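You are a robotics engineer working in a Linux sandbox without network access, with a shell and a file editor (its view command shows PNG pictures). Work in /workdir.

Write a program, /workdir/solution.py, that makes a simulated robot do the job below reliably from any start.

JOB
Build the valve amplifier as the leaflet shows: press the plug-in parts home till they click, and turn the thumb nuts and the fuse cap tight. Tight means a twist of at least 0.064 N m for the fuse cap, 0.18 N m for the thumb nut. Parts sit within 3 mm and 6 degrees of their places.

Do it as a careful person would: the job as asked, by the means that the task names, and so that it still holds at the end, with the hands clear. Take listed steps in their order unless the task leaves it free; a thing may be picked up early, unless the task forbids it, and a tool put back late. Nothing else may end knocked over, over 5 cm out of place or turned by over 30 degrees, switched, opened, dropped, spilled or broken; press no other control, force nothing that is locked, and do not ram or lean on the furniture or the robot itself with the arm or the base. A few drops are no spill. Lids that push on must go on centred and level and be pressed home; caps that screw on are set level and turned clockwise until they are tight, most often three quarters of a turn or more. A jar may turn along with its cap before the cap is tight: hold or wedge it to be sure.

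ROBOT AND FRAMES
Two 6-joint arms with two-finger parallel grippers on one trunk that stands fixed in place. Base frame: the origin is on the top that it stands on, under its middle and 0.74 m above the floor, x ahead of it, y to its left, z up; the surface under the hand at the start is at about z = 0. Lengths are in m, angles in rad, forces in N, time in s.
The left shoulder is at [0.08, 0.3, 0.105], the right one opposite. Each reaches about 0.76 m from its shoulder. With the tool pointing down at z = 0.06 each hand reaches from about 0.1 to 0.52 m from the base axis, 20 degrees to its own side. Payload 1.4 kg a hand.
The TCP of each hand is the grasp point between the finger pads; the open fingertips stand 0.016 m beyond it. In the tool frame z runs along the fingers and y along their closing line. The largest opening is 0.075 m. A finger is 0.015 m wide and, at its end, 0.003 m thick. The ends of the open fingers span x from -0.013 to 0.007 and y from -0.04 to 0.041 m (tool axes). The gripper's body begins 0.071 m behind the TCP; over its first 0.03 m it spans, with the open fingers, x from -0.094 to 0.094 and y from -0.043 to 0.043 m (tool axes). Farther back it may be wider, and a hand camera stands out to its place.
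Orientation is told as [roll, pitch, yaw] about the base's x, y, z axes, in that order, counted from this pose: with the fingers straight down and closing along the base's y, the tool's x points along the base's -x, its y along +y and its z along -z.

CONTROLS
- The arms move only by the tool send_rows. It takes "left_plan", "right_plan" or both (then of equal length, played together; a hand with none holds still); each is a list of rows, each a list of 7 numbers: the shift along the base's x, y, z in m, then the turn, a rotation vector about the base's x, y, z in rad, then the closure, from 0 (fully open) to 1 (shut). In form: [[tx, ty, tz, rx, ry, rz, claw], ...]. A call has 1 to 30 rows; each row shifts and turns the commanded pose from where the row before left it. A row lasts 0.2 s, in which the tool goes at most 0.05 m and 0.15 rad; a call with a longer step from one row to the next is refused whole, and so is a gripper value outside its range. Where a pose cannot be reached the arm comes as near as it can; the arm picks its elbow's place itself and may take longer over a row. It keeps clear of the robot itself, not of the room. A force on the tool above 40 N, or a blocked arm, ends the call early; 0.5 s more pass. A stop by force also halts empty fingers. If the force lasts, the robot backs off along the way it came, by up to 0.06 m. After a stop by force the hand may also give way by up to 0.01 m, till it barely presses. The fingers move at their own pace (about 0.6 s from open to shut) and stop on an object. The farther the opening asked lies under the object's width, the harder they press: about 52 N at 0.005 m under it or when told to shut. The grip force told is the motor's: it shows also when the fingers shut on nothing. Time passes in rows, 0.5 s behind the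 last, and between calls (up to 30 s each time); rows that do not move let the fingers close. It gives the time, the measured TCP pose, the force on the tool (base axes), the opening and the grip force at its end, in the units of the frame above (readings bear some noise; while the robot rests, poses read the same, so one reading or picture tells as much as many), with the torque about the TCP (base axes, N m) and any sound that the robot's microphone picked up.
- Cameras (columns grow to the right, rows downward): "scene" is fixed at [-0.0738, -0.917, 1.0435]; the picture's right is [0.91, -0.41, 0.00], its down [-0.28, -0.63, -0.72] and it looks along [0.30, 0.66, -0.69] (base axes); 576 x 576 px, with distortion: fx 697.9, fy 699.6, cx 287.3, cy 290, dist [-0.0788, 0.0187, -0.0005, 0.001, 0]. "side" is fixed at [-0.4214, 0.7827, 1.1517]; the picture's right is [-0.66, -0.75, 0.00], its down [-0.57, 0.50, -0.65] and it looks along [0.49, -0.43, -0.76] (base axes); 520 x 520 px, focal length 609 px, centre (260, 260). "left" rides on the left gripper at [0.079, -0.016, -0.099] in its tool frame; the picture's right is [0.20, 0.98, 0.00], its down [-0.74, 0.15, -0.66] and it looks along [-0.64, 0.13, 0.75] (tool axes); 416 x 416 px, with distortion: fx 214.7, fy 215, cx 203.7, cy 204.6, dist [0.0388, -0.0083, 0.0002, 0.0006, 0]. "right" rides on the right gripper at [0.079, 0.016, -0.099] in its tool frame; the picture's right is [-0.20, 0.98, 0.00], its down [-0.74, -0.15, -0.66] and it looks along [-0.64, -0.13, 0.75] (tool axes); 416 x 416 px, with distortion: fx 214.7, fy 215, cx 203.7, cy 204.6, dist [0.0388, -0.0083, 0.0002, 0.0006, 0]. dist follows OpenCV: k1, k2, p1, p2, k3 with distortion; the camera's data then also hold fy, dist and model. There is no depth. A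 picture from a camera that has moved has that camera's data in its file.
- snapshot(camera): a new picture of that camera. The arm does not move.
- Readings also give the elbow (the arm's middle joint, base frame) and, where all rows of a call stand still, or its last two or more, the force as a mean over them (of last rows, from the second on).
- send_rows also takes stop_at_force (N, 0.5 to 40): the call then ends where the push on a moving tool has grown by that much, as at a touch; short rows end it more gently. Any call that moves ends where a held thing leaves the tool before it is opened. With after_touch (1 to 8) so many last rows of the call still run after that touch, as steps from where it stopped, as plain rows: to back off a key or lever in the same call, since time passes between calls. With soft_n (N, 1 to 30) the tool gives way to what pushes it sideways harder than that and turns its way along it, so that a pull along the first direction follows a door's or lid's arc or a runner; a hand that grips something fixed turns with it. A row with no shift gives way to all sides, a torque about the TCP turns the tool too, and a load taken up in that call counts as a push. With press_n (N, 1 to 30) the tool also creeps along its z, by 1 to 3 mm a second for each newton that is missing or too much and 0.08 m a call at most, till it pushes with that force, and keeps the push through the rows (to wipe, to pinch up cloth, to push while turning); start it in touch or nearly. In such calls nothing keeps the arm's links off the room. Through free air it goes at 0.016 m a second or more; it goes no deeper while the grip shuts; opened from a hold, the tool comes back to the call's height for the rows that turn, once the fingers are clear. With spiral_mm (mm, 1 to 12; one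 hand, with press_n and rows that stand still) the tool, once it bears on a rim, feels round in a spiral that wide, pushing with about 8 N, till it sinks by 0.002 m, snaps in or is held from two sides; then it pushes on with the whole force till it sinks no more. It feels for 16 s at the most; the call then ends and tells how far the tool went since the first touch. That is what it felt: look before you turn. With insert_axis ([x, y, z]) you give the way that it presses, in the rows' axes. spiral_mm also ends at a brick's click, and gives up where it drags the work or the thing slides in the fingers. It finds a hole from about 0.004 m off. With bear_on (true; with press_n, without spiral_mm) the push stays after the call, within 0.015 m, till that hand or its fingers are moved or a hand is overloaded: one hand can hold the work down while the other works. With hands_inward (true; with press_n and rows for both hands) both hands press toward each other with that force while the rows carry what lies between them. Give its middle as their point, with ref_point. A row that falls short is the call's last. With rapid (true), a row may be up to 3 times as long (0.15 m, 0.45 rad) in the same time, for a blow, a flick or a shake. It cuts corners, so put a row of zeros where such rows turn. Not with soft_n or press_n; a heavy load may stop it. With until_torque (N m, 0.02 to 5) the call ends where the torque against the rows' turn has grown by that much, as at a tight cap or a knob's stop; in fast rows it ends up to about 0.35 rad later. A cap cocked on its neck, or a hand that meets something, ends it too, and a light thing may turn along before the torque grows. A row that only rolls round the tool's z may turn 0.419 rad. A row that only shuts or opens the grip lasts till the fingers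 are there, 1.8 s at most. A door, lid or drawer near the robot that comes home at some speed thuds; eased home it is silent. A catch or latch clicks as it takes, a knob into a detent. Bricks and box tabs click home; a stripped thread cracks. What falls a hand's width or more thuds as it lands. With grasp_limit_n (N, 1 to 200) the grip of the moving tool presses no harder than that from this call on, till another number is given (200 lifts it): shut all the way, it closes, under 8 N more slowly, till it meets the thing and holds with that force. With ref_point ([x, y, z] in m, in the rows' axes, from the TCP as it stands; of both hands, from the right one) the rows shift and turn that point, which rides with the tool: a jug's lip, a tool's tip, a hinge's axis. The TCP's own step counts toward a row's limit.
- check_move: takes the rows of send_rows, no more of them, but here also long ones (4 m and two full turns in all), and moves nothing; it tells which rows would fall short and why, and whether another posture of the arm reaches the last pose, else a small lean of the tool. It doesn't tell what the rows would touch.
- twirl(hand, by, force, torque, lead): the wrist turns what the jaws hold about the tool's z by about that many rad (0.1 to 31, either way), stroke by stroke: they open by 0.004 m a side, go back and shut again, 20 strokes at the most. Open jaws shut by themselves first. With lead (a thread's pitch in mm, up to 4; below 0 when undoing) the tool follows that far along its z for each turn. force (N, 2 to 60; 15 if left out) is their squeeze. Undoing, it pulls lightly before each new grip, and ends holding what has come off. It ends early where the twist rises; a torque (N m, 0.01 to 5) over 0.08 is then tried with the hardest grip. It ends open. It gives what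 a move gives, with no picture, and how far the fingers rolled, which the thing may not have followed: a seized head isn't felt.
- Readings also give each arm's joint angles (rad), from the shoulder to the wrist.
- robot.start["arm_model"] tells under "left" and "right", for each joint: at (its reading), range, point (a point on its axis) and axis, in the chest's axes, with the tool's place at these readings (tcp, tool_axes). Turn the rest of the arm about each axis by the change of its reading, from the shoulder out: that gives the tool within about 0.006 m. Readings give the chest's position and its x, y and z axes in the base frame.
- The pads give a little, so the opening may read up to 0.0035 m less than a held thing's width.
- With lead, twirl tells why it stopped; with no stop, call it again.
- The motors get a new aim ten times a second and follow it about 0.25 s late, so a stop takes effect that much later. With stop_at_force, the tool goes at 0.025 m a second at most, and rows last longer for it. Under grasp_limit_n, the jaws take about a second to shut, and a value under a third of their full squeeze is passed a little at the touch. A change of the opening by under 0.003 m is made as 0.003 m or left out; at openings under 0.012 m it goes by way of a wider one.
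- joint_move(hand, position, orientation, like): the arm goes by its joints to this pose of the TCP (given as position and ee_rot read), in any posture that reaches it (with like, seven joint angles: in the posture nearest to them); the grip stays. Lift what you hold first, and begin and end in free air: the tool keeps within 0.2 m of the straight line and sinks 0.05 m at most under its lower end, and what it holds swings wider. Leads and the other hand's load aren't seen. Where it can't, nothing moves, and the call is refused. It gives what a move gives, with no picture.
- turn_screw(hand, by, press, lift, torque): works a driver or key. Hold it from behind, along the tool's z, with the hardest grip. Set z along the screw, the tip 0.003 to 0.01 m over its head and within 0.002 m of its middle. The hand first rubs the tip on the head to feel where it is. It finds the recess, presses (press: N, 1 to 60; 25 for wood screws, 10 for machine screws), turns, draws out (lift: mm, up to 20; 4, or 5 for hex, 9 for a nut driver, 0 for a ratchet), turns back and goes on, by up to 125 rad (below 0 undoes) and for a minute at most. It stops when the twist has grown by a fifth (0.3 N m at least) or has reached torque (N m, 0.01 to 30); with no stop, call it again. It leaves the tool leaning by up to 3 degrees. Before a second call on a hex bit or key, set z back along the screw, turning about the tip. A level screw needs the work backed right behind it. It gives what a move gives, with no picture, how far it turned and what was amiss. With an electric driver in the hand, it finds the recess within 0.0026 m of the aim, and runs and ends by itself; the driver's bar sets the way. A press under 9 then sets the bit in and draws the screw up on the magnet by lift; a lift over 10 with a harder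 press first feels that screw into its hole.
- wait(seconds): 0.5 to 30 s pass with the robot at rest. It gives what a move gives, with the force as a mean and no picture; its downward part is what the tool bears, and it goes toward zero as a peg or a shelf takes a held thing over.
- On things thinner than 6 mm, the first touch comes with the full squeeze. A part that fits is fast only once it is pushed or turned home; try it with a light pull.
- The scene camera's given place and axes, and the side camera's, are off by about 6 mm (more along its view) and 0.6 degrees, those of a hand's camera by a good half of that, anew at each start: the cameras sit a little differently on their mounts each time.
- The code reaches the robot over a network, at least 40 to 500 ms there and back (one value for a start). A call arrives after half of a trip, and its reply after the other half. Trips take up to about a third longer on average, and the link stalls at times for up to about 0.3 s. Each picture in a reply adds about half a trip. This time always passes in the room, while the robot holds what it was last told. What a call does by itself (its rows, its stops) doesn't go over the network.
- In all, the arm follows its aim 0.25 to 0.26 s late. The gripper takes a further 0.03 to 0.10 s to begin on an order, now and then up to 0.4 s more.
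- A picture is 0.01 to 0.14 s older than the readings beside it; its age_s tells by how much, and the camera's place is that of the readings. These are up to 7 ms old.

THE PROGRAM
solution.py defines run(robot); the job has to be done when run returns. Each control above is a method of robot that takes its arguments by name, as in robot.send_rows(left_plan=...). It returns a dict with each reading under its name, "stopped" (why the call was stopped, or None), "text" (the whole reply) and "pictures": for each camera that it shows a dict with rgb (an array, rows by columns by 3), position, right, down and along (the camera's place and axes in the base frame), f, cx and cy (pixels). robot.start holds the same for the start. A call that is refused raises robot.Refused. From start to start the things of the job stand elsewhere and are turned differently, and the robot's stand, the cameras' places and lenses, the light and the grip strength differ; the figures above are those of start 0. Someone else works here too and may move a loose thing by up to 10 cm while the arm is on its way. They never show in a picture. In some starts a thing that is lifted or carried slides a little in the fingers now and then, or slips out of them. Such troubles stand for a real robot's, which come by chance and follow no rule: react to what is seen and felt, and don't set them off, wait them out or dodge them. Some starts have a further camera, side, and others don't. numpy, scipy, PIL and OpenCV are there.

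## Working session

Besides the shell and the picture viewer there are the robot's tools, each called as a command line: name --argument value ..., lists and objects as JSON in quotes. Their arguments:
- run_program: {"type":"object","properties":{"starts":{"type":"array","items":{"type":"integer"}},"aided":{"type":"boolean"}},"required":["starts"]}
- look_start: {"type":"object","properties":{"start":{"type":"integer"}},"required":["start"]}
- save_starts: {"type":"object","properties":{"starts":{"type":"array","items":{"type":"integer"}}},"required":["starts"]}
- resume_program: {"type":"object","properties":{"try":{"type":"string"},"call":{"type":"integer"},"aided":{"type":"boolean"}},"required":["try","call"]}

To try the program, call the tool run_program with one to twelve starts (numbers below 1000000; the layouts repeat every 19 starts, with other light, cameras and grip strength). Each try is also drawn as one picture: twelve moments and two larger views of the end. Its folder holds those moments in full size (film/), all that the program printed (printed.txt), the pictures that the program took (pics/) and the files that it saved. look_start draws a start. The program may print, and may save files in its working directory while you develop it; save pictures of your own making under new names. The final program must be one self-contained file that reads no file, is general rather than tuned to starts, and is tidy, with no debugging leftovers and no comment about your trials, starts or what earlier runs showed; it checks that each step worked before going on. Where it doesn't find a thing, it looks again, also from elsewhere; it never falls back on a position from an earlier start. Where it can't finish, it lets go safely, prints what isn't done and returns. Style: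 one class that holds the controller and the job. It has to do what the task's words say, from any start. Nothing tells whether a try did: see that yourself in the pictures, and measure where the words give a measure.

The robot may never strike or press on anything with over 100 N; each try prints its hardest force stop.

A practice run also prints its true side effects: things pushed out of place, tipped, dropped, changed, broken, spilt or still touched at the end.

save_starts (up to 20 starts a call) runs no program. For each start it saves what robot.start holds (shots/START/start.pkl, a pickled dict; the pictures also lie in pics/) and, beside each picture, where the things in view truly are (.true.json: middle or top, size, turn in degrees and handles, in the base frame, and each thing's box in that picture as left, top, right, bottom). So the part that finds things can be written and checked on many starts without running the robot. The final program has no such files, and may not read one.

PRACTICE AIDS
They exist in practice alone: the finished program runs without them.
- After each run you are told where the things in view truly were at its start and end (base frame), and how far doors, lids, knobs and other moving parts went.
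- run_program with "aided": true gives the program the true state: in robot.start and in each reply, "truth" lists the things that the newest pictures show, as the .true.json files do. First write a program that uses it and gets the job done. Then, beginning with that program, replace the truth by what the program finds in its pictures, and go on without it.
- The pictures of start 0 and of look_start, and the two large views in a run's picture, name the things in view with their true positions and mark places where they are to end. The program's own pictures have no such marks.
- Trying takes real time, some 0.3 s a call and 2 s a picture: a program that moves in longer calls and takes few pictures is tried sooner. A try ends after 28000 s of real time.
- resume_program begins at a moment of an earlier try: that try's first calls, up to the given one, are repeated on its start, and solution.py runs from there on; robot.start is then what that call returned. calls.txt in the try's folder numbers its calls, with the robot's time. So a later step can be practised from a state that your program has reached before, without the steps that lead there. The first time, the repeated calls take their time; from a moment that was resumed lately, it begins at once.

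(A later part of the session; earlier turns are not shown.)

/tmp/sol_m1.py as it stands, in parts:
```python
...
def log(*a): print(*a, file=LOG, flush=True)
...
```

run_program --starts '[16,35,54,11,30,49]' --aided true

```text
start 16: the program ran to its end; ended at 586 s after 295 calls; force stops 0; side effects: none; picture: runs/024_start16/film.png
truly, at the start (base frame, m): amplifier chassis middle [0.32, -0.07, 0.055], turned -90.0 degrees; output transformer middle [0.49, -0.052, 0.021], turned 141.0 degrees; output transformer middle [0.357, -0.348, 0.021], turned -149.0 degrees; valve guard middle [0.299, -0.487, 0.017], turned -2.0 degrees; rectifier valve middle [0.563, 0.187, 0.015], turned 36.0 degrees; fuse cap middle [0.473, -0.336, 0.012], turned -5.0 degrees; input valve middle [0.286, 0.122, 0.011], turned -26.0 degrees; output valve middle [0.506, 0.06, 0.011], turned -174.0 degrees; screening can middle [0.085, 0.066, 0.013], turned 81.0 degrees; capacitor middle [0.547, 0.323, 0.018], turned 151.0 degrees; fluted knob middle [0.46, -0.554, 0.01], turned 18.0 degrees; thumb nut middle [0.436, -0.41, 0.007], turned -96.0 degrees; thumb nut middle [0.529, -0.34, 0.007], turned 152.0 degrees; input valve middle [0.443, 0.329, 0.011], turned 43.0 degrees; output valve middle [0.163, 0.283, 0.011], turned 133.0 degrees; screening can middle [0.255, 0.249, 0.013], turned -44.0 degrees
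truly, at the end (base frame, m): amplifier chassis middle [0.32, -0.07, 0.055], turned -90.0 degrees; ceramic fuse middle [0.335, 0.14, 0.011], turned 115.0 degrees; output transformer middle [0.49, -0.052, 0.021], turned 141.0 degrees; output transformer middle [0.357, -0.348, 0.021], turned -149.0 degrees; valve guard middle [0.299, -0.487, 0.017], turned -2.0 degrees; rectifier valve middle [0.563, 0.187, 0.015], turned 36.0 degrees; fuse cap middle [0.332, 0.065, 0.076], turned -154.0 degrees; input valve middle [0.286, 0.122, 0.011], turned -26.0 degrees; output valve middle [0.506, 0.06, 0.011], turned -174.0 degrees; screening can middle [0.085, 0.066, 0.013], turned 81.0 degrees; capacitor middle [0.547, 0.323, 0.018], turned 151.0 degrees; fluted knob middle [0.46, -0.554, 0.01], turned 18.0 degrees; thumb nut middle [0.436, -0.41, 0.007], turned -96.0 degrees; thumb nut middle [0.529, -0.34, 0.007], turned 152.0 degrees; input valve middle [0.443, 0.329, 0.011], turned 43.0 degrees; output valve middle [0.163, 0.283, 0.011], turned 133.0 degrees
{'input valve': -1, 'output valve': 1}
wall 522 cpu 26 calls 295 pics 99

start 35: the program ran to its end; ended at 500 s after 277 calls; force stops 0; side effects: none; picture: runs/024_start35/film.png
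truly, at the start (base frame, m): amplifier chassis middle [0.32, -0.07, 0.055], turned -90.0 degrees; output transformer middle [0.49, -0.052, 0.021], turned 141.0 degrees; output transformer middle [0.357, -0.348, 0.021], turned -149.0 degrees; valve guard middle [0.299, -0.487, 0.017], turned -2.0 degrees; rectifier valve middle [0.563, 0.187, 0.015], turned 36.0 degrees; fuse cap middle [0.473, -0.336, 0.012], turned -5.0 degrees; input valve middle [0.286, 0.122, 0.011], turned -26.0 degrees; output valve middle [0.506, 0.06, 0.011], turned -174.0 degrees; screening can middle [0.085, 0.066, 0.013], turned 81.0 degrees; capacitor middle [0.547, 0.323, 0.018], turned 151.0 degrees; fluted knob middle [0.46, -0.554, 0.01], turned 18.0 degrees; thumb nut middle [0.436, -0.41, 0.007], turned -96.0 degrees; thumb nut middle [0.529, -0.34, 0.007], turned 152.0 degrees; input valve middle [0.443, 0.329, 0.011], turned 43.0 degrees; output valve middle [0.163, 0.283, 0.011], turned 133.0 degrees; screening can middle [0.255, 0.249, 0.013], turned -44.0 degrees
truly, at the end (base frame, m): amplifier chassis middle [0.32, -0.07, 0.055], turned -90.0 degrees; ceramic fuse middle [0.32, 0.18, 0.024], turned -90.0 degrees; output transformer middle [0.49, -0.052, 0.021], turned 141.0 degrees; output transformer middle [0.357, -0.348, 0.021], turned -149.0 degrees; valve guard middle [0.275, -0.069, 0.091], turned 90.0 degrees; rectifier valve middle [0.563, 0.187, 0.015], turned 36.0 degrees; fuse cap middle [0.473, -0.336, 0.012], turned -5.0 degrees; input valve middle [0.286, 0.122, 0.011], turned -26.0 degrees; output valve middle [0.506, 0.06, 0.011], turned -174.0 degrees; screening can middle [0.085, 0.066, 0.013], turned 81.0 degrees; capacitor middle [0.547, 0.323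, 0.018], turned 151.0 degrees; fluted knob middle [0.228, -0.012, 0.062], turned -133.0 degrees; thumb nut middle [0.436, -0.41, 0.007], turned -96.0 degrees; thumb nut middle [0.529, -0.34, 0.007], turned 152.0 degrees; input valve middle [0.443, 0.329, 0.011], turned 43.0 degrees; output valve middle [0.163, 0.283, 0.011], turned 133.0 degrees
{'input valve': -1, 'output valve': 1}
wall 461 cpu 26 calls 277 pics 113

start 54: the program ran to its end; ended at 631 s after 384 calls; force stops 0; side effects: none; picture: runs/024_start54/film.png
truly, at the start (base frame, m): amplifier chassis middle [0.32, -0.07, 0.055], turned -90.0 degrees; output transformer middle [0.49, -0.052, 0.021], turned 141.0 degrees; output transformer middle [0.357, -0.348, 0.021], turned -149.0 degrees; valve guard middle [0.299, -0.487, 0.017], turned -2.0 degrees; rectifier valve middle [0.563, 0.187, 0.015], turned 36.0 degrees; fuse cap middle [0.473, -0.336, 0.012], turned -5.0 degrees; input valve middle [0.286, 0.122, 0.011], turned -26.0 degrees; output valve middle [0.506, 0.06, 0.011], turned -174.0 degrees; screening can middle [0.085, 0.066, 0.013], turned 81.0 degrees; capacitor middle [0.547, 0.323, 0.018], turned 151.0 degrees; fluted knob middle [0.46, -0.554, 0.01], turned 18.0 degrees; thumb nut middle [0.436, -0.41, 0.007], turned -96.0 degrees; thumb nut middle [0.529, -0.34, 0.007], turned 152.0 degrees; input valve middle [0.443, 0.329, 0.011], turned 43.0 degrees; output valve middle [0.163, 0.283, 0.011], turned 133.0 degrees; screening can middle [0.255, 0.249, 0.013], turned -44.0 degrees
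truly, at the end (base frame, m): amplifier chassis middle [0.32, -0.07, 0.055], turned -90.0 degrees; ceramic fuse middle [0.323, 0.18, 0.024], turned -89.0 degrees; output transformer middle [0.49, -0.052, 0.021], turned 141.0 degrees; output transformer middle [0.357, -0.348, 0.021], turned -149.0 degrees; valve guard middle [0.299, -0.487, 0.017], turned -2.0 degrees; rectifier valve middle [0.563, 0.187, 0.015], turned 36.0 degrees; fuse cap middle [0.473, -0.336, 0.012], turned -5.0 degrees; input valve middle [0.275, 0.018, 0.08], turned -50.0 degrees; output valve middle [0.506, 0.06, 0.011], turned -174.0 degrees; screening can middle [0.085, 0.066, 0.013], turned 81.0 degrees; capacitor middle [0.547, 0.323, 0.018], turned 151.0 degrees; fluted knob middle [0.46, -0.554, 0.01], turned 18.0 degrees; thumb nut middle [0.436, -0.41, 0.007], turned -96.0 degrees; thumb nut middle [0.529, -0.34, 0.007], turned 152.0 degrees; input valve middle [0.275, -0.099, 0.08], turned 51.0 degrees; output valve middle [0.163, 0.283, 0.011], turned 133.0 degrees
{'input valve': -1, 'output valve': 1}
wall 590 cpu 32 calls 384 pics 150

start 11: the program ran to its end; ended at 268 s after 121 calls; force stops 0; side effects: none; picture: runs/024_start11/film.png
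truly, at the start (base frame, m): amplifier chassis middle [0.32, -0.17, 0.055], turned -90.0 degrees; output transformer middle [0.495, -0.313, 0.021], turned -116.0 degrees; output transformer middle [0.498, -0.471, 0.021], turned 79.0 degrees; valve guard middle [0.362, -0.61, 0.017], turned 0.0 degrees; rectifier valve middle [0.575, 0.074, 0.015], turned -117.0 degrees; fuse cap middle [0.163, -0.339, 0.012], turned -119.0 degrees; input valve middle [0.142, 0.279, 0.011], turned -14.0 degrees; output valve middle [0.476, 0.159, 0.011], turned -135.0 degrees; screening can middle [0.124, 0.024, 0.013], turned 107.0 degrees; capacitor middle [0.567, 0.144, 0.018], turned 153.0 degrees; fluted knob middle [0.355, -0.383, 0.01], turned -49.0 degrees; thumb nut middle [0.481, -0.098, 0.007], turned 152.0 degrees; thumb nut middle [0.284, -0.426, 0.007], turned 130.0 degrees; input valve middle [0.141, -0.086, 0.011], turned 93.0 degrees; output valve middle [0.475, 0.296, 0.011], turned 180.0 degrees; screening can middle [0.394, 0.267, 0.013], turned -53.0 degrees
truly, at the end (base frame, m): amplifier chassis middle [0.32, -0.17, 0.055], turned -90.0 degrees; ceramic fuse middle [0.309, 0.059, 0.024], turned -88.0 degrees; output transformer middle [0.495, -0.313, 0.021], turned -116.0 degrees; output transformer middle [0.498, -0.471, 0.021], turned 79.0 degrees; valve guard middle [0.362, -0.61, 0.017], turned 0.0 degrees; rectifier valve middle [0.575, 0.074, 0.015], turned -117.0 degrees; fuse cap middle [0.163, -0.339, 0.012], turned -119.0 degrees; input valve middle [0.142, 0.279, 0.011], turned -14.0 degrees; output valve middle [0.476, 0.159, 0.011], turned -135.0 degrees; screening can middle [0.124, 0.024, 0.013], turned 107.0 degrees; capacitor middle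 [0.567, 0.144, 0.018], turned 153.0 degrees; fluted knob middle [0.332, -0.458, 0.01], turned -48.0 degrees; thumb nut middle [0.481, -0.098, 0.007], turned 152.0 degrees; thumb nut middle [0.284, -0.426, 0.007], turned 130.0 degrees; input valve middle [0.141, -0.086, 0.011], turned 93.0 degrees; output valve middle [0.475, 0.296, 0.011], turned 180.0 degrees
{}
Traceback (most recent call last):
  File "solution.py", line 1827, in guarded
    try: f(b)
         ~^^^
  File "solution.py", line 1970, in job
    plug(b,'knob',0); plug(b,'knob',1); plug(b,'guard',0,())
    ~~~~^^^^^^^^^^^^
  File "solution.py", line 1945, in plug
    log('=====',kind,k); b.tag=kind; P=place_of(b,kind,k); K=PARTS[kind]; h=b.fetch(kind,P); it=b.arms[h].load; b.checkpoint('got_%s%d'%(kind.replace(' ',''),k))
                                                                            ~~~~~~~^^^^^^^^
  File "solution.py", line 1663, in fetch
    self.pick_up(item, plan)
    ~~~~~~~~~~~~^^^^^^^^^^^^
  File "solution.py", line 1528, in pick_up
    raise Trouble(f"the {item.kind} is not where it was")
<run_path>.Trouble: the knob is not where it was
wall 217 cpu 24 calls 121 pics 58

start 30: the program ran to its end; ended at 484 s after 309 calls; force stops 0; side effects: none; picture: runs/024_start30/film.png
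truly, at the start (base frame, m): amplifier chassis middle [0.32, -0.17, 0.055], turned -90.0 degrees; output transformer middle [0.495, -0.313, 0.021], turned -116.0 degrees; output transformer middle [0.498, -0.471, 0.021], turned 79.0 degrees; valve guard middle [0.362, -0.61, 0.017], turned 0.0 degrees; rectifier valve middle [0.575, 0.074, 0.015], turned -117.0 degrees; fuse cap middle [0.163, -0.339, 0.012], turned -119.0 degrees; input valve middle [0.142, 0.279, 0.011], turned -14.0 degrees; output valve middle [0.476, 0.159, 0.011], turned -135.0 degrees; screening can middle [0.124, 0.024, 0.013], turned 107.0 degrees; capacitor middle [0.567, 0.144, 0.018], turned 153.0 degrees; fluted knob middle [0.355, -0.383, 0.01], turned -49.0 degrees; thumb nut middle [0.481, -0.098, 0.007], turned 152.0 degrees; thumb nut middle [0.284, -0.426, 0.007], turned 130.0 degrees; input valve middle [0.141, -0.086, 0.011], turned 93.0 degrees; output valve middle [0.475, 0.296, 0.011], turned 180.0 degrees; screening can middle [0.394, 0.267, 0.013], turned -53.0 degrees
truly, at the end (base frame, m): amplifier chassis middle [0.32, -0.17, 0.055], turned -90.0 degrees; ceramic fuse middle [0.309, 0.059, 0.024], turned -88.0 degrees; output transformer middle [0.495, -0.313, 0.021], turned -116.0 degrees; output transformer middle [0.498, -0.471, 0.021], turned 79.0 degrees; valve guard middle [0.362, -0.61, 0.017], turned 0.0 degrees; rectifier valve middle [0.575, 0.074, 0.015], turned -117.0 degrees; fuse cap middle [0.163, -0.339, 0.012], turned -119.0 degrees; input valve middle [0.142, 0.279, 0.011], turned -14.0 degrees; output valve middle [0.476, 0.159, 0.011], turned -135.0 degrees; screening can middle [0.282, -0.194, 0.084], turned 112.0 degrees; capacitor middle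 [0.567, 0.144, 0.018], turned 153.0 degrees; fluted knob middle [0.355, -0.383, 0.01], turned -49.0 degrees; thumb nut middle [0.481, -0.098, 0.007], turned 152.0 degrees; thumb nut middle [0.284, -0.426, 0.007], turned 130.0 degrees; input valve middle [0.282, -0.195, 0.086], turned 26.0 degrees; output valve middle [0.275, -0.082, 0.092], turned 47.0 degrees
{}
wall 478 cpu 27 calls 309 pics 129

start 49: the program ran to its end; ended at 416 s after 180 calls; force stops 0; side effects: none; picture: runs/024_start49/film.png
truly, at the start (base frame, m): amplifier chassis middle [0.32, -0.17, 0.055], turned -90.0 degrees; output transformer middle [0.495, -0.313, 0.021], turned -116.0 degrees; output transformer middle [0.498, -0.471, 0.021], turned 79.0 degrees; valve guard middle [0.362, -0.61, 0.017], turned 0.0 degrees; rectifier valve middle [0.575, 0.074, 0.015], turned -117.0 degrees; fuse cap middle [0.163, -0.339, 0.012], turned -119.0 degrees; input valve middle [0.142, 0.279, 0.011], turned -14.0 degrees; output valve middle [0.476, 0.159, 0.011], turned -135.0 degrees; screening can middle [0.124, 0.024, 0.013], turned 107.0 degrees; capacitor middle [0.567, 0.144, 0.018], turned 153.0 degrees; fluted knob middle [0.355, -0.383, 0.01], turned -49.0 degrees; thumb nut middle [0.481, -0.098, 0.007], turned 152.0 degrees; thumb nut middle [0.284, -0.426, 0.007], turned 130.0 degrees; input valve middle [0.141, -0.086, 0.011], turned 93.0 degrees; output valve middle [0.475, 0.296, 0.011], turned 180.0 degrees; screening can middle [0.394, 0.267, 0.013], turned -53.0 degrees
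truly, at the end (base frame, m): amplifier chassis middle [0.32, -0.17, 0.055], turned -90.0 degrees; ceramic fuse middle [0.309, 0.059, 0.024], turned -88.0 degrees; output transformer middle [0.495, -0.313, 0.021], turned -116.0 degrees; output transformer middle [0.498, -0.471, 0.021], turned 79.0 degrees; valve guard middle [0.362, -0.61, 0.017], turned 0.0 degrees; rectifier valve middle [0.575, 0.074, 0.015], turned -117.0 degrees; fuse cap middle [0.163, -0.339, 0.012], turned -119.0 degrees; input valve middle [0.142, 0.279, 0.011], turned -14.0 degrees; output valve middle [0.476, 0.159, 0.011], turned -135.0 degrees; screening can middle [0.124, 0.024, 0.013], turned 107.0 degrees; capacitor middle [0.567, 0.144, 0.018], turned 153.0 degrees; fluted knob middle [0.355, -0.383, 0.01], turned -49.0 degrees; thumb nut middle [0.481, -0.098, 0.007], turned 152.0 degrees; thumb nut middle [0.284, -0.426, 0.007], turned 130.0 degrees; input valve middle [0.141, -0.086, 0.011], turned 93.0 degrees; output valve middle [0.475, 0.296, 0.011], turned 180.0 degrees
{}
Traceback (most recent call last):
  File "solution.py", line 1827, in guarded
    try: f(b)
         ~^^^
  File "solution.py", line 1968, in job
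    plug(b,'fuse',0,()); it,P=plug(b,'fuse cap',0,()); b.checkpoint('cap'); strokes(b,it,P,[10]*6+[14,20,30,50])
    ~~~~^^^^^^^^^^^^^^^
  File "solution.py", line 1945, in plug
    log('=====',kind,k); b.tag=kind; P=place_of(b,kind,k); K=PARTS[kind]; h=b.fetch(kind,P); it=b.arms[h].load; b.checkpoint('got_%s%d'%(kind.replace(' ',''),k))
                                                                            ~~~~~~~^^^^^^^^
  File "solution.py", line 1663, in fetch
    self.pick_up(item, plan)
    ~~~~~~~~~~~~^^^^^^^^^^^^
  File "solution.py", line 1528, in pick_up
    raise Trouble(f"the {item.kind} is not where it was")
<run_path>.Trouble: the fuse is not where it was
wall 324 cpu 35 calls 180 pics 87
```

```bash
cd /workdir && cat > lg.sh <<'E'
#!/bin/bash
# lg.sh NNN_startS [width]: the log from the survey's end on
sed -n '/CHECKPOINT survey/,$p' /workdir/runs/$1*/log.txt | grep -v "^   blob\|^  blob" | sed "s/array//g; s/np.float64//g; s/np.float32//g; s/  */ /g; s/[][(),']//g; s/tool err//; s/truth in chassis/TR/" | cut -c1-${2:-200}
E
./lg.sh 024_start30; echo; ./lg.sh 024_start35
```

```text
CHECKPOINT survey call 102
===== input valve 0
 fits input valve {left: 6 2.9 right: 0 0.0}
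 route input valve left 0.0
 ends input valve 1.5828628756920466
 route input valve left 0.0
 locate input valve 1.66 1.0
 pick fit input valve -0. -0. -6.2 2.3 0.4 0.1 0.49 84
 in hand input valve -0. -0.2 -0.2 1.8 -0.4 0.3 0.44 62
 in hand input valve 0. 0.3 0.2 0.2 0. 0.4 0.20 60
 in hand input valve  0. -0.1 -0. -0.3 0.1 -0.1 0.38 47
CHECKPOINT got_inputvalve0 call 126
 bring input valve 0.0
 sight right  0.3 0.1 -0.1 0.1 -0.3 -0.8 0.67 710
 in hand input valve  0.2 0.2 0. -0.3 -0.9 -0.5 0.33 48
 sight right -0.1 0.1 0. -0. 0. 0.4 0.65 682
 in hand input valve -0.1 -0.2 -0. -0.5 0.1 -0.3 0.37 41
hover n 136 mid -0.1 -0. 90.4 TR -0.3 -1.  94.  1 24.0 F 3.9 0.3 1.7 M  2. 5. -7. w 19.9 
sink 8 n 138 mid -3.7 5.9 86.9 TR -4.3 5.  90.  2 24.0 F -0.6 0.2 1.  M -6. 3. -7. w 19.9 
sink 8 n 140 mid -4.9 6.1 84.2 TR -4.3 5.  87.  2 24.0 F -0.7 0.2 2.3 M -6. 0. -5. w 19.9 
sink 8 n 142 mid -4.8 5.9 82.6 TR -4.3 5.  86.  2 24.0 F 2.6 1.9 8.3 M -3. 1. -5. w 19.9 
sink 8 n 144 mid -4.1 6.1 82.5 TR -4.3 5.  86.  2 24.0 F  4. 2. 14.1 M  3. -5. -5. w 19.9 
sink 14 n 146 mid -4.8 6.3 82.  TR -4.3 5.  86.  2 25.0 F -1.2 -1.9 16.1 M  7. -8. -5. w 19.9 
sink 20 n 148 mid -4.7 6.3 81.6 TR -4.3 5.  86.  3 25.0 F  2.1 -1.3 23.  M  4. 1. -5. w 19.9 
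sink 26 n 150 mid -4.7 6.5 81.1 TR -4.3 5.  86.  3 25.0 F  0.6 -0.2 25.3 M  8. -2. -1. w 19.9 
sink 32 n 152 mid -4.4 5.7 79.5 TR -4.3 5.  86.  3 25.0 F -0.9 -1.8 27.4 M  8. 1. -5. w 19.9 
sink 32 n 154 mid -4.1 5. 77.9 TR -4.3 5.  86.  3 25.0 F  1. -0.9 29.5 M 13. 6. -5. w 19.9 
sink 32 n 156 mid -4.1 4.9 77.5 TR -4.3 5.  86.  3 25.0 F  2. -0.6 32.8 M 13. 0. -1. w 19.9 
  24. -39. 86. 0 26.0 0.059 0.113
===== output valve 1
 fits output valve {left: 0 0.3 right: 0 0.0}
 route output valve left 0.0
 ends output valve 1.0216919998559384
 route output valve left 0.0
 locate output valve 1.7 1.0
 pick fit output valve 0. 0. 2.2 1.1 1.4 0.  0.53 105
 in hand output valve 0. 0.5 0.4 0.8 1.1 0.1 0.27 88
 in hand output valve  0.1 -0.4 0. 2.1 1.6 -0.4 0.51 84
 in hand output valve  0.1 0.7 -0. -0.7 -0. -1.  0.44 48
CHECKPOINT got_outputvalve1 call 181
 bring output valve 0.1
 sight right  0.3 -0.2 -0.1 0.2 0.2 -0.2 0.66 438
 in hand output valve  0.1 0.2 0. -0.5 -0.2 -0.6 0.51 51
 sight right -0. -0.1 -0.1 0.2 0.9 0.  0.64 433
 in hand output valve  0.1 0.9 -0. -0.6 -0.2 -1.2 0.46 50
hover n 191 mid  -1.2 1.1 103.  TR  -4. 2. 103. 1 47.0 F -3.1 -3.6 -2.7 M  2. 4. -3. w 19.9 
sink 8 n 193 mid -5. 3.7 98.7 TR -7. 5. 98. 1 47.0 F -4.3 -3. -0.8 M -4. -2. 5. w 19.9 
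sink 8 n 195 mid -4.8 4.2 97.3 TR -7. 5. 98. 1 47.0 F  3.4 4.5 13.1 M  2. -4. 3. w 19.9 
sink 8 n 197 mid -5.1 3.6 97.1 TR -7. 5. 98. 2 47.0 F  3.1 3.2 16.2 M 5. 1. 6. w 19.9 
2.0N 5.0 0.9 -1.62.0N -0.2 0.2 -3.6
felt True n 203 mid -0.4 0.7 93.7 TR -1. 1. 93. 1 47.0 F -10.5 -10. -4.2 M -14. 4. 1. w 19.9 
sink 8 n 205 mid  1.4 -0.3 92.4 TR -1. 0. 93. 1 47.0 F 3.6 3.5 7.  M 2. 6. 3. w 19.9 
sink 8 n 207 mid  0.5 -0.5 92.2 TR -1. 0. 93. 1 47.0 F -3.9 -4.6 4.  M 6. 3. 3. w 19.9 
sink 14 n 209 mid  0.7 -0.5 91.3 TR -1. 0. 92. 1 47.0 F  2.1 1.3 18.  M  5. 7. -3. w 19.9 
sink 14 n 211 mid  1. -0.8 91.  TR -0. 0. 92. 1 47.0 F  0.2 0.7 16.1 M 14. -3. 3. w 19.9 heard: snap
 -88. -45. 92. 0 47.0 0.053 0.13
===== can 0
 fits can {left: 0 inf right: 0 0.7}
 route can left 0.8
 ends can 0.6246915
 route can left 0.8
 locate can 1.46 1.0
 pick fit can  0. 0. -0.4 -0.9 1. -0.2 0.74 122
 in hand can -0. 0.2 -0.1 -0.6 -0.3 0.2 0.37 84
 in hand can -0. -0.3 -0.2 -0.9 -0.1 0.2 0.63 84
 in hand can  0.2 1.2 -0. -0.9 0.5 -0.2 0.35 75
CHECKPOINT got_can0 call 234
 bring can 0.6
 sight right -0.1 0.2 0.4 -1.2 -1.4 0.6 0.67 851
 in hand can  0.1 1. -0. -1.5 0.5 0.2 0.49 75
 sight right  0.1 0. -0. 0.1 -0.5 0.4 0.67 831
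 in hand can  0.3 1.3 -0. -1.2 0.5 0.1 0.57 75
hover n 241 mid  -0. -0.2 136.2 TR  -0.3 1.  135.  1 113.0 F 4. 0.8 1.9 M -1. 1. 2. w 25.5 
sink 8 n 243 mid  -2.3 6.5 133.3 TR  -3.3 7.  132.  2 113.0 F -1.4 -0.4 1.4 M -10. 3. 0. w 25.5 
sink 8 n 245 mid  -2.4 6.5 131.2 TR  -3.3 7.  129.  2 113.0 F 3.5 3.2 2.6 M -8. 1. 3. w 25.5 
sink 8 n 247 mid  -2.2 6.8 128.9 TR  -3.3 7.  127.  2 113.0 F 4.3 3.1 1.3 M -5. 4. 5. w 25.5 
sink 8 n 249 mid  -2.3 7.1 126.7 TR  -3.3 7.  125.  3 113.0 F 4.2 2.7 2.8 M -8. 3. 1. w 25.5 
sink 8 n 251 mid  -2.6 7.2 124.8 TR  -3.3 7.  123.  3 113.0 F 4.5 2.7 1.8 M -7. 5. -2. w 25.5 
sink 8 n 253 mid  -2.5 7.1 122.7 TR  -3.3 7.  121.  3 113.0 F 4.2 2. 1.6 M -7. 4. -2. w 25.5 
sink 8 n 255 mid  -2.7 7.1 120.4 TR  -3.3 7.  119.  3 113.0 F 4.9 2.5 1.3 M -8. 1. 0. w 25.5 
sink 8 n 257 mid  -2.7 7. 118.1 TR  -3.3 7.  116.  3 113.0 F 4.9 3.2 2.7 M -9. 3. -2. w 25.5 
sink 8 n 259 mid  -2.6 6.9 115.9 TR  -3.3 7.  114.  3 113.0 F 4.8 2.1 1.7 M -8. 1. -1. w 25.5 
sink 8 n 261 mid  -2.7 6.9 113.1 TR  -3.3 7.  111.  3 113.0 F 5.2 3.2 2.4 M -5. 2. 1. w 25.5 
sink 8 n 263 mid  -2.6 6.8 111.  TR  -3.3 7.  109.  3 113.0 F 4.4 1.8 1.8 M -6. 3. -1. w 25.5 
sink 8 n 265 mid  -2.9 6.4 108.4 TR  -3.3 7.  107.  3 113.0 F 4.7 2.2 2.  M -5. 5. 4. w 25.5 
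sink 8 n 267 mid  -3.5 6.1 106.  TR  -3.3 7.  105.  3 113.0 F 4.6 1.8 2.2 M -6. 5. 6. w 25.5 
sink 8 n 269 mid  -3.5 7.3 104.5 TR  -4.3 8.  103.  3 113.0 F 2. 0.6 2.  M -3. 3. -1. w 25.5 
sink 8 n 271 mid  -3.7 6.2 102.5 TR  -4.3 7.  101.  3 113.0 F 3.7 1. 1.9 M -1. 2. 3. w 25.5 
sink 8 n 273 mid  -3.2 6.3 100.8 TR -4.3 7.  99.  3 113.0 F 3.4 2.2 2.6 M -2. 2. 2. w 25.5 
sink 8 n 275 mid -3.5 6.1 99.  TR -4.3 7.  97.  3 113.0 F 3.9 1.5 1.2 M -2. 3. 3. w 25.5 
sink 8 n 277 mid -3.6 6.1 95.8 TR -4.3 7.  94.  3 113.0 F 3.2 2.2 2.1 M 0. 5. 3. w 25.5 
sink 8 n 279 mid -4. 6.4 93.8 TR -4.3 7.  92.  3 113.0 F  1.4 -0.6 1.5 M -4. 5. 6. w 25.5 
sink 8 n 281 mid -3.9 6. 91.1 TR -4.3 6.  89.  3 113.0 F  0.9 -1.1 1.5 M -5. 4. 1. w 25.5 
sink 8 n 283 mid -3.7 6.4 89.3 TR -4.3 7.  88.  3 113.0 F -0.9 -0.1 2.2 M -2. 5. 2. w 25.5 
sink 8 n 285 mid -3.7 6.8 87.6 TR -4.3 7.  86.  3 113.0 F -1.7 0.1 2.3 M -5. 3. 0. w 25.5 
sink 8 n 287 mid -4. 6.6 86.5 TR -4.3 7.  85.  3 113.0 F 2.8 0.8 8.8 M 1. 1. 0. w 25.5 
sink 8 n 289 mid -3.9 6.8 85.9 TR -4.3 7.  85.  3 113.0 F  3.6 2.4 10.9 M -4. 3. -2. w 25.5 
sink 8 n 291 mid -3.9 6.8 85.9 TR -4.3 7.  85.  3 113.0 F  4.3 1.7 10.5 M -5. 0. -3. w 25.5 
sink 14 n 293 mid -3.8 6.5 85.5 TR -4.3 7.  85.  3 113.0 F  3. 2.1 16.3 M -11. -2. -1. w 25.5 
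sink 20 n 295 mid -4.2 7. 84.9 TR -4.3 7.  84.  2 113.0 F -2. -1.2 19.6 M  1. -10. 4. w 25.5 
sink 26 n 297 mid -4.7 8. 83.9 TR -5.3 8.  84.  1 113.0 F -2.9 -1.2 22.1 M  4. -16. -2. w 25.5 
sink 26 n 299 mid -4. 8.1 83.6 TR -5.3 7.  84.  1 113.0 F -0.6 1.3 23.1 M -1. -7. -1. w 25.5 
sink 32 n 301 mid -5. 8.3 81.2 TR -5.3 7.  84.  1 112.0 F  0.1 0.8 23.8 M -5. -3. 3. w 25.5 
sink 32 n 303 mid -5.2 8.4 78.7 TR -5.3 7.  84.  1 112.0 F -1.7 -0.5 24.9 M  3. -1. 4. w 25.5 
sink 32 n 305 mid -5.3 8.5 76.6 TR -5.3 7.  84.  1 112.0 F -1.7 -0.4 24.7 M  2. -5. 2. w 25.5 
  24. -38. 84. 1 112.0 0.059 0.11

CHECKPOINT survey call 142
===== knob 0
 fits knob {left: 0 0.9 right: 0 0.1}
 route knob right 0.1
 locate knob 2.26 1.0
 pick fit knob -0. -0. -0. -0.3 0.2 0.  0.80 150
 in hand knob -0. -0.7 0. -0.6 -0. -1.  0.54 115
CHECKPOINT got_knob0 call 150
 bring knob 0.4
 sight right -0.1 -0.1 -0.2 0.4 -0.2 -0.4 0.58 413
 in hand knob -0.1 -0.3 0. -0.7 0. -0.8 0.59 96
 sight right -0.1 -0.1 -0.2 0.6 -0.3 -0.  0.55 399
 in hand knob -0.1 -0.1 0. -0.7 -0. -0.8 0.58 97
hover n 156 mid -0. -0.1 78.6 TR 425.9 231.9 10.  0 18.0 F 3.1 4.6 1.5 M -10. 2. 4. w 26.5 
sink 8 n 158 mid -5. 0.5 76.2 TR 425.9 231.9 10.  0 18.0 F 2.7 3.9 1.  M -6. -1. 2. w 26.5 
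sink 8 n 160 mid -5.7 -0.3 75.3 TR 425.9 231.9 10.  0 18.0 F  1.4 0.7 11.3 M -1. 4. 4. w 26.5 
sink 8 n 162 mid -5.4 0. 75.3 TR 425.9 231.9 10.  0 18.0 F  2.8 2.2 14.2 M -7. 11. 1. w 26.5 
2.0N -1.4 0.8 0.12.0N -5.2 0.5 0.13.2N 2.4 -0.7 -0.31.2N -3.4 -0.6 -3.2
felt True n 170 mid -3.5 0.1 72.  TR 425.9 231.9 10.  0 18.0 F  0.2 -6.3 -2.  M -1. 5. 7. w 26.5 
sink 8 n 172 mid -0.9 1.2 70.1 TR 425.9 231.9 10.  0 18.0 F 2. 4.7 2.  M -6. -3. -9. w 26.5 
sink 8 n 174 mid -1.3 1.5 67.2 TR 425.9 231.9 10.  0 18.0 F -0.3 -0.7 1.5 M -7. 1. -6. w 26.5 
sink 8 n 176 mid -1.4 1.1 65.7 TR 425.9 231.9 10.  0 18.0 F -1.3 0.2 2.6 M -7. 1. -6. w 26.5 
sink 8 n 178 mid -1.5 0.7 63.5 TR 425.9 231.9 10.  0 18.0 F 2. 1.1 5.7 M 0. 3. 0. w 26.5 
sink 8 n 180 mid -1.5 1.1 62.7 TR 425.9 231.9 10.  0 18.0 F -2.2 -1.5 10.7 M  3. 2. -4. w 26.5 
sink 8 n 182 mid -1.2 0.7 61.8 TR 425.9 231.9 10.  0 18.0 F  0.7 2.6 12.4 M -18. 6. -1. w 26.5 heard: snap
 484. 140. 10. 0 18.0 0.0 0.019
===== knob 1
 fits knob {left: 0 0.1 right: 0 0.1}
 route knob right 0.2
 locate knob 2.4 1.0
 pick fit knob  0. -0. -0. 0.1 -0. -0.2 0.70 151
 in hand knob  0.1 -0.4 0. -0.4 0.2 -1.2 0.60 121
CHECKPOINT got_knob1 call 195
 bring knob 0.1
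 sight right  0.3 -0. -0.1 0.7 -0.3 -0.8 0.59 479
 in hand knob -0. -0.1 -0. -0.8 0.1 -0.9 0.61 109
 sight right  0. -0.1 -0.1 0.2 0.8 0.2 0.61 451
 in hand knob -0. -0.1 -0. -0.8 0.1 -0.9 0.62 110
hover n 205 mid -2.2 1.4 80.7 TR -1.9 0.9 80.  1 -133.0 F -2.9 -4.2 -2.3 M -3. -1. 6. w 26.2 
sink 8 n 207 mid -4.5 1.8 75.8 TR -3.9 1.9 76.  1 -133.0 F  0.8 -0.6 3.7 M -6. 2. 2. w 26.2 
sink 8 n 209 mid -4.4 1.5 74.7 TR -3.9 1.9 76.  1 -133.0 F  3.9 2.5 15.4 M -5. 6. -1. w 26.2 
sink 8 n 211 mid -4.5 1.5 74.4 TR -3.9 1.9 76.  1 -133.0 F  3. 4.1 17.3 M -10. 9. 2. w 26.2 

felt True n 217 mid -1.9 0.5 68.1 TR  0.1 -0.1 68.  1 -132.0 F  0.1 -1.8 3.  M -10. -1. 5. w 26.2 
sink 8 n 219 mid -1.3 0.8 64.2 TR  0.1 -0.1 64.  1 -133.0 F 2.9 7. 2.8 M -3. 7. -2. w 26.2 
sink 8 n 221 mid -1.1 0.2 62.6 TR  0.1 -0.1 63.  0 -133.0 F  2.3 4.6 11.5 M -8. 4. 4. w 26.2 
sink 8 n 223 mid -1. 0.7 62.7 TR  0.1 -0.1 63.  0 -133.0 F -0.3 0.7 12.7 M -8. -1. 2. w 26.2 
sink 14 n 225 mid -1.3 0.8 62.2 TR  0.1 -0.1 63.  0 -133.0 F -3.7 -5.3 11.9 M  4. -4. 1. w 26.2 
sink 20 n 227 mid -1.6 0.2 61.  TR  0.1 -0.1 62.  0 -133.0 F -2.1 -5.1 15.7 M 10. 5. 2. w 26.2 heard: snap
 -58. -92. 62. 0 -133.0 0.053 0.072
===== guard 0
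 fits guard {left: 8 1.3 right: 0 0.2}
 route guard right 0.2
 pick fit guard -0. 0. -0.2 0.8 0.2 0.3 0.90 135
 in hand guard -0. 0.4 -0.1 0. -0.2 0.1 0.93 59
CHECKPOINT got_guard0 call 239
 bring guard 0.2
 sight right  0.3 0. 0.2 -0.4 -0.2 -0.3 0.73 278
 in hand guard  0. 0.7 -0.2 -0. 0.1 -0.2 0.67 45
 sight right -0. 0.1 -0. -0.2 0.6 0.4 0.76 255
 in hand guard  0. 0.6 -0.3 -0. 0.2 -0.2 0.73 48
hover n 248 mid  -0.7 -1.3 113.1 TR  0. -1. 112. 1 90.0 F 6.2 5.8 0.8 M  1. -1. 3. w 45.5 
sink 8 n 250 mid  -4.3 1.4 110.8 TR  -3. 2. 110. 1 90.0 F -5. -5.1 -3.5 M -9. -5. -9. w 45.5 
sink 8 n 252 mid  -2.9 0.1 108.  TR  -2. 1. 108. 0 91.0 F 4.5 5.5 5.  M -20. 8. -5. w 45.5 
sink 8 n 254 mid  -3.2 -0.3 107.4 TR  -2. 1. 108. 0 91.0 F 3.8 5.4 8.8 M -16. 12. -6. w 45.5 
2.0N 1.9 -1.1 -1.8
felt True n 259 mid  1.9 -1.1 105.  TR  1. 0. 105. 1 90.0 F 0.3 1.9 1.8 M  2. -1. -2. w 45.5 
sink 8 n 261 mid  -2.3 -0.9 102.7 TR  -1. 0. 102. 1 90.0 F 2.6 2.4 2.  M -3. -1. 7. w 45.5 
sink 8 n 263 mid -2.2 -0.9 98.5 TR -1. 0. 98. 1 90.0 F -2.5 -4.1 -2.9 M  3. -2. 8. w 45.5 
sink 8 n 265 mid -2.1 -0.9 96.3 TR -1. 0. 96. 1 90.0 F  0.3 -1.5 0.8 M -10. 0. 6. w 45.5 
sink 8 n 267 mid -2.4 -0.8 93.8 TR -1. 0. 93. 1 90.0 F  0.1 -1.5 1.5 M -10. 2. 8. w 45.5 
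sink 8 n 269 mid -2.2 -1.1 91.7 TR -1. 0. 91. 0 90.0 F 0.7 0.1 3.8 M 22. -2. 11. w 45.5 
sink 8 n 271 mid -2.2 -1. 90.2 TR -1. 0. 91. 0 90.0 F  3.9 4.1 11.9 M -21. 16. 7. w 45.5 
sink 8 n 273 mid -2.5 -1.2 90.2 TR -1. 0. 91. 0 90.0 F 1.7 0.7 9.6 M  5. 15. 8. w 45.5 
  -1. -45. 91. 0 90.0 0.088 0.093
```

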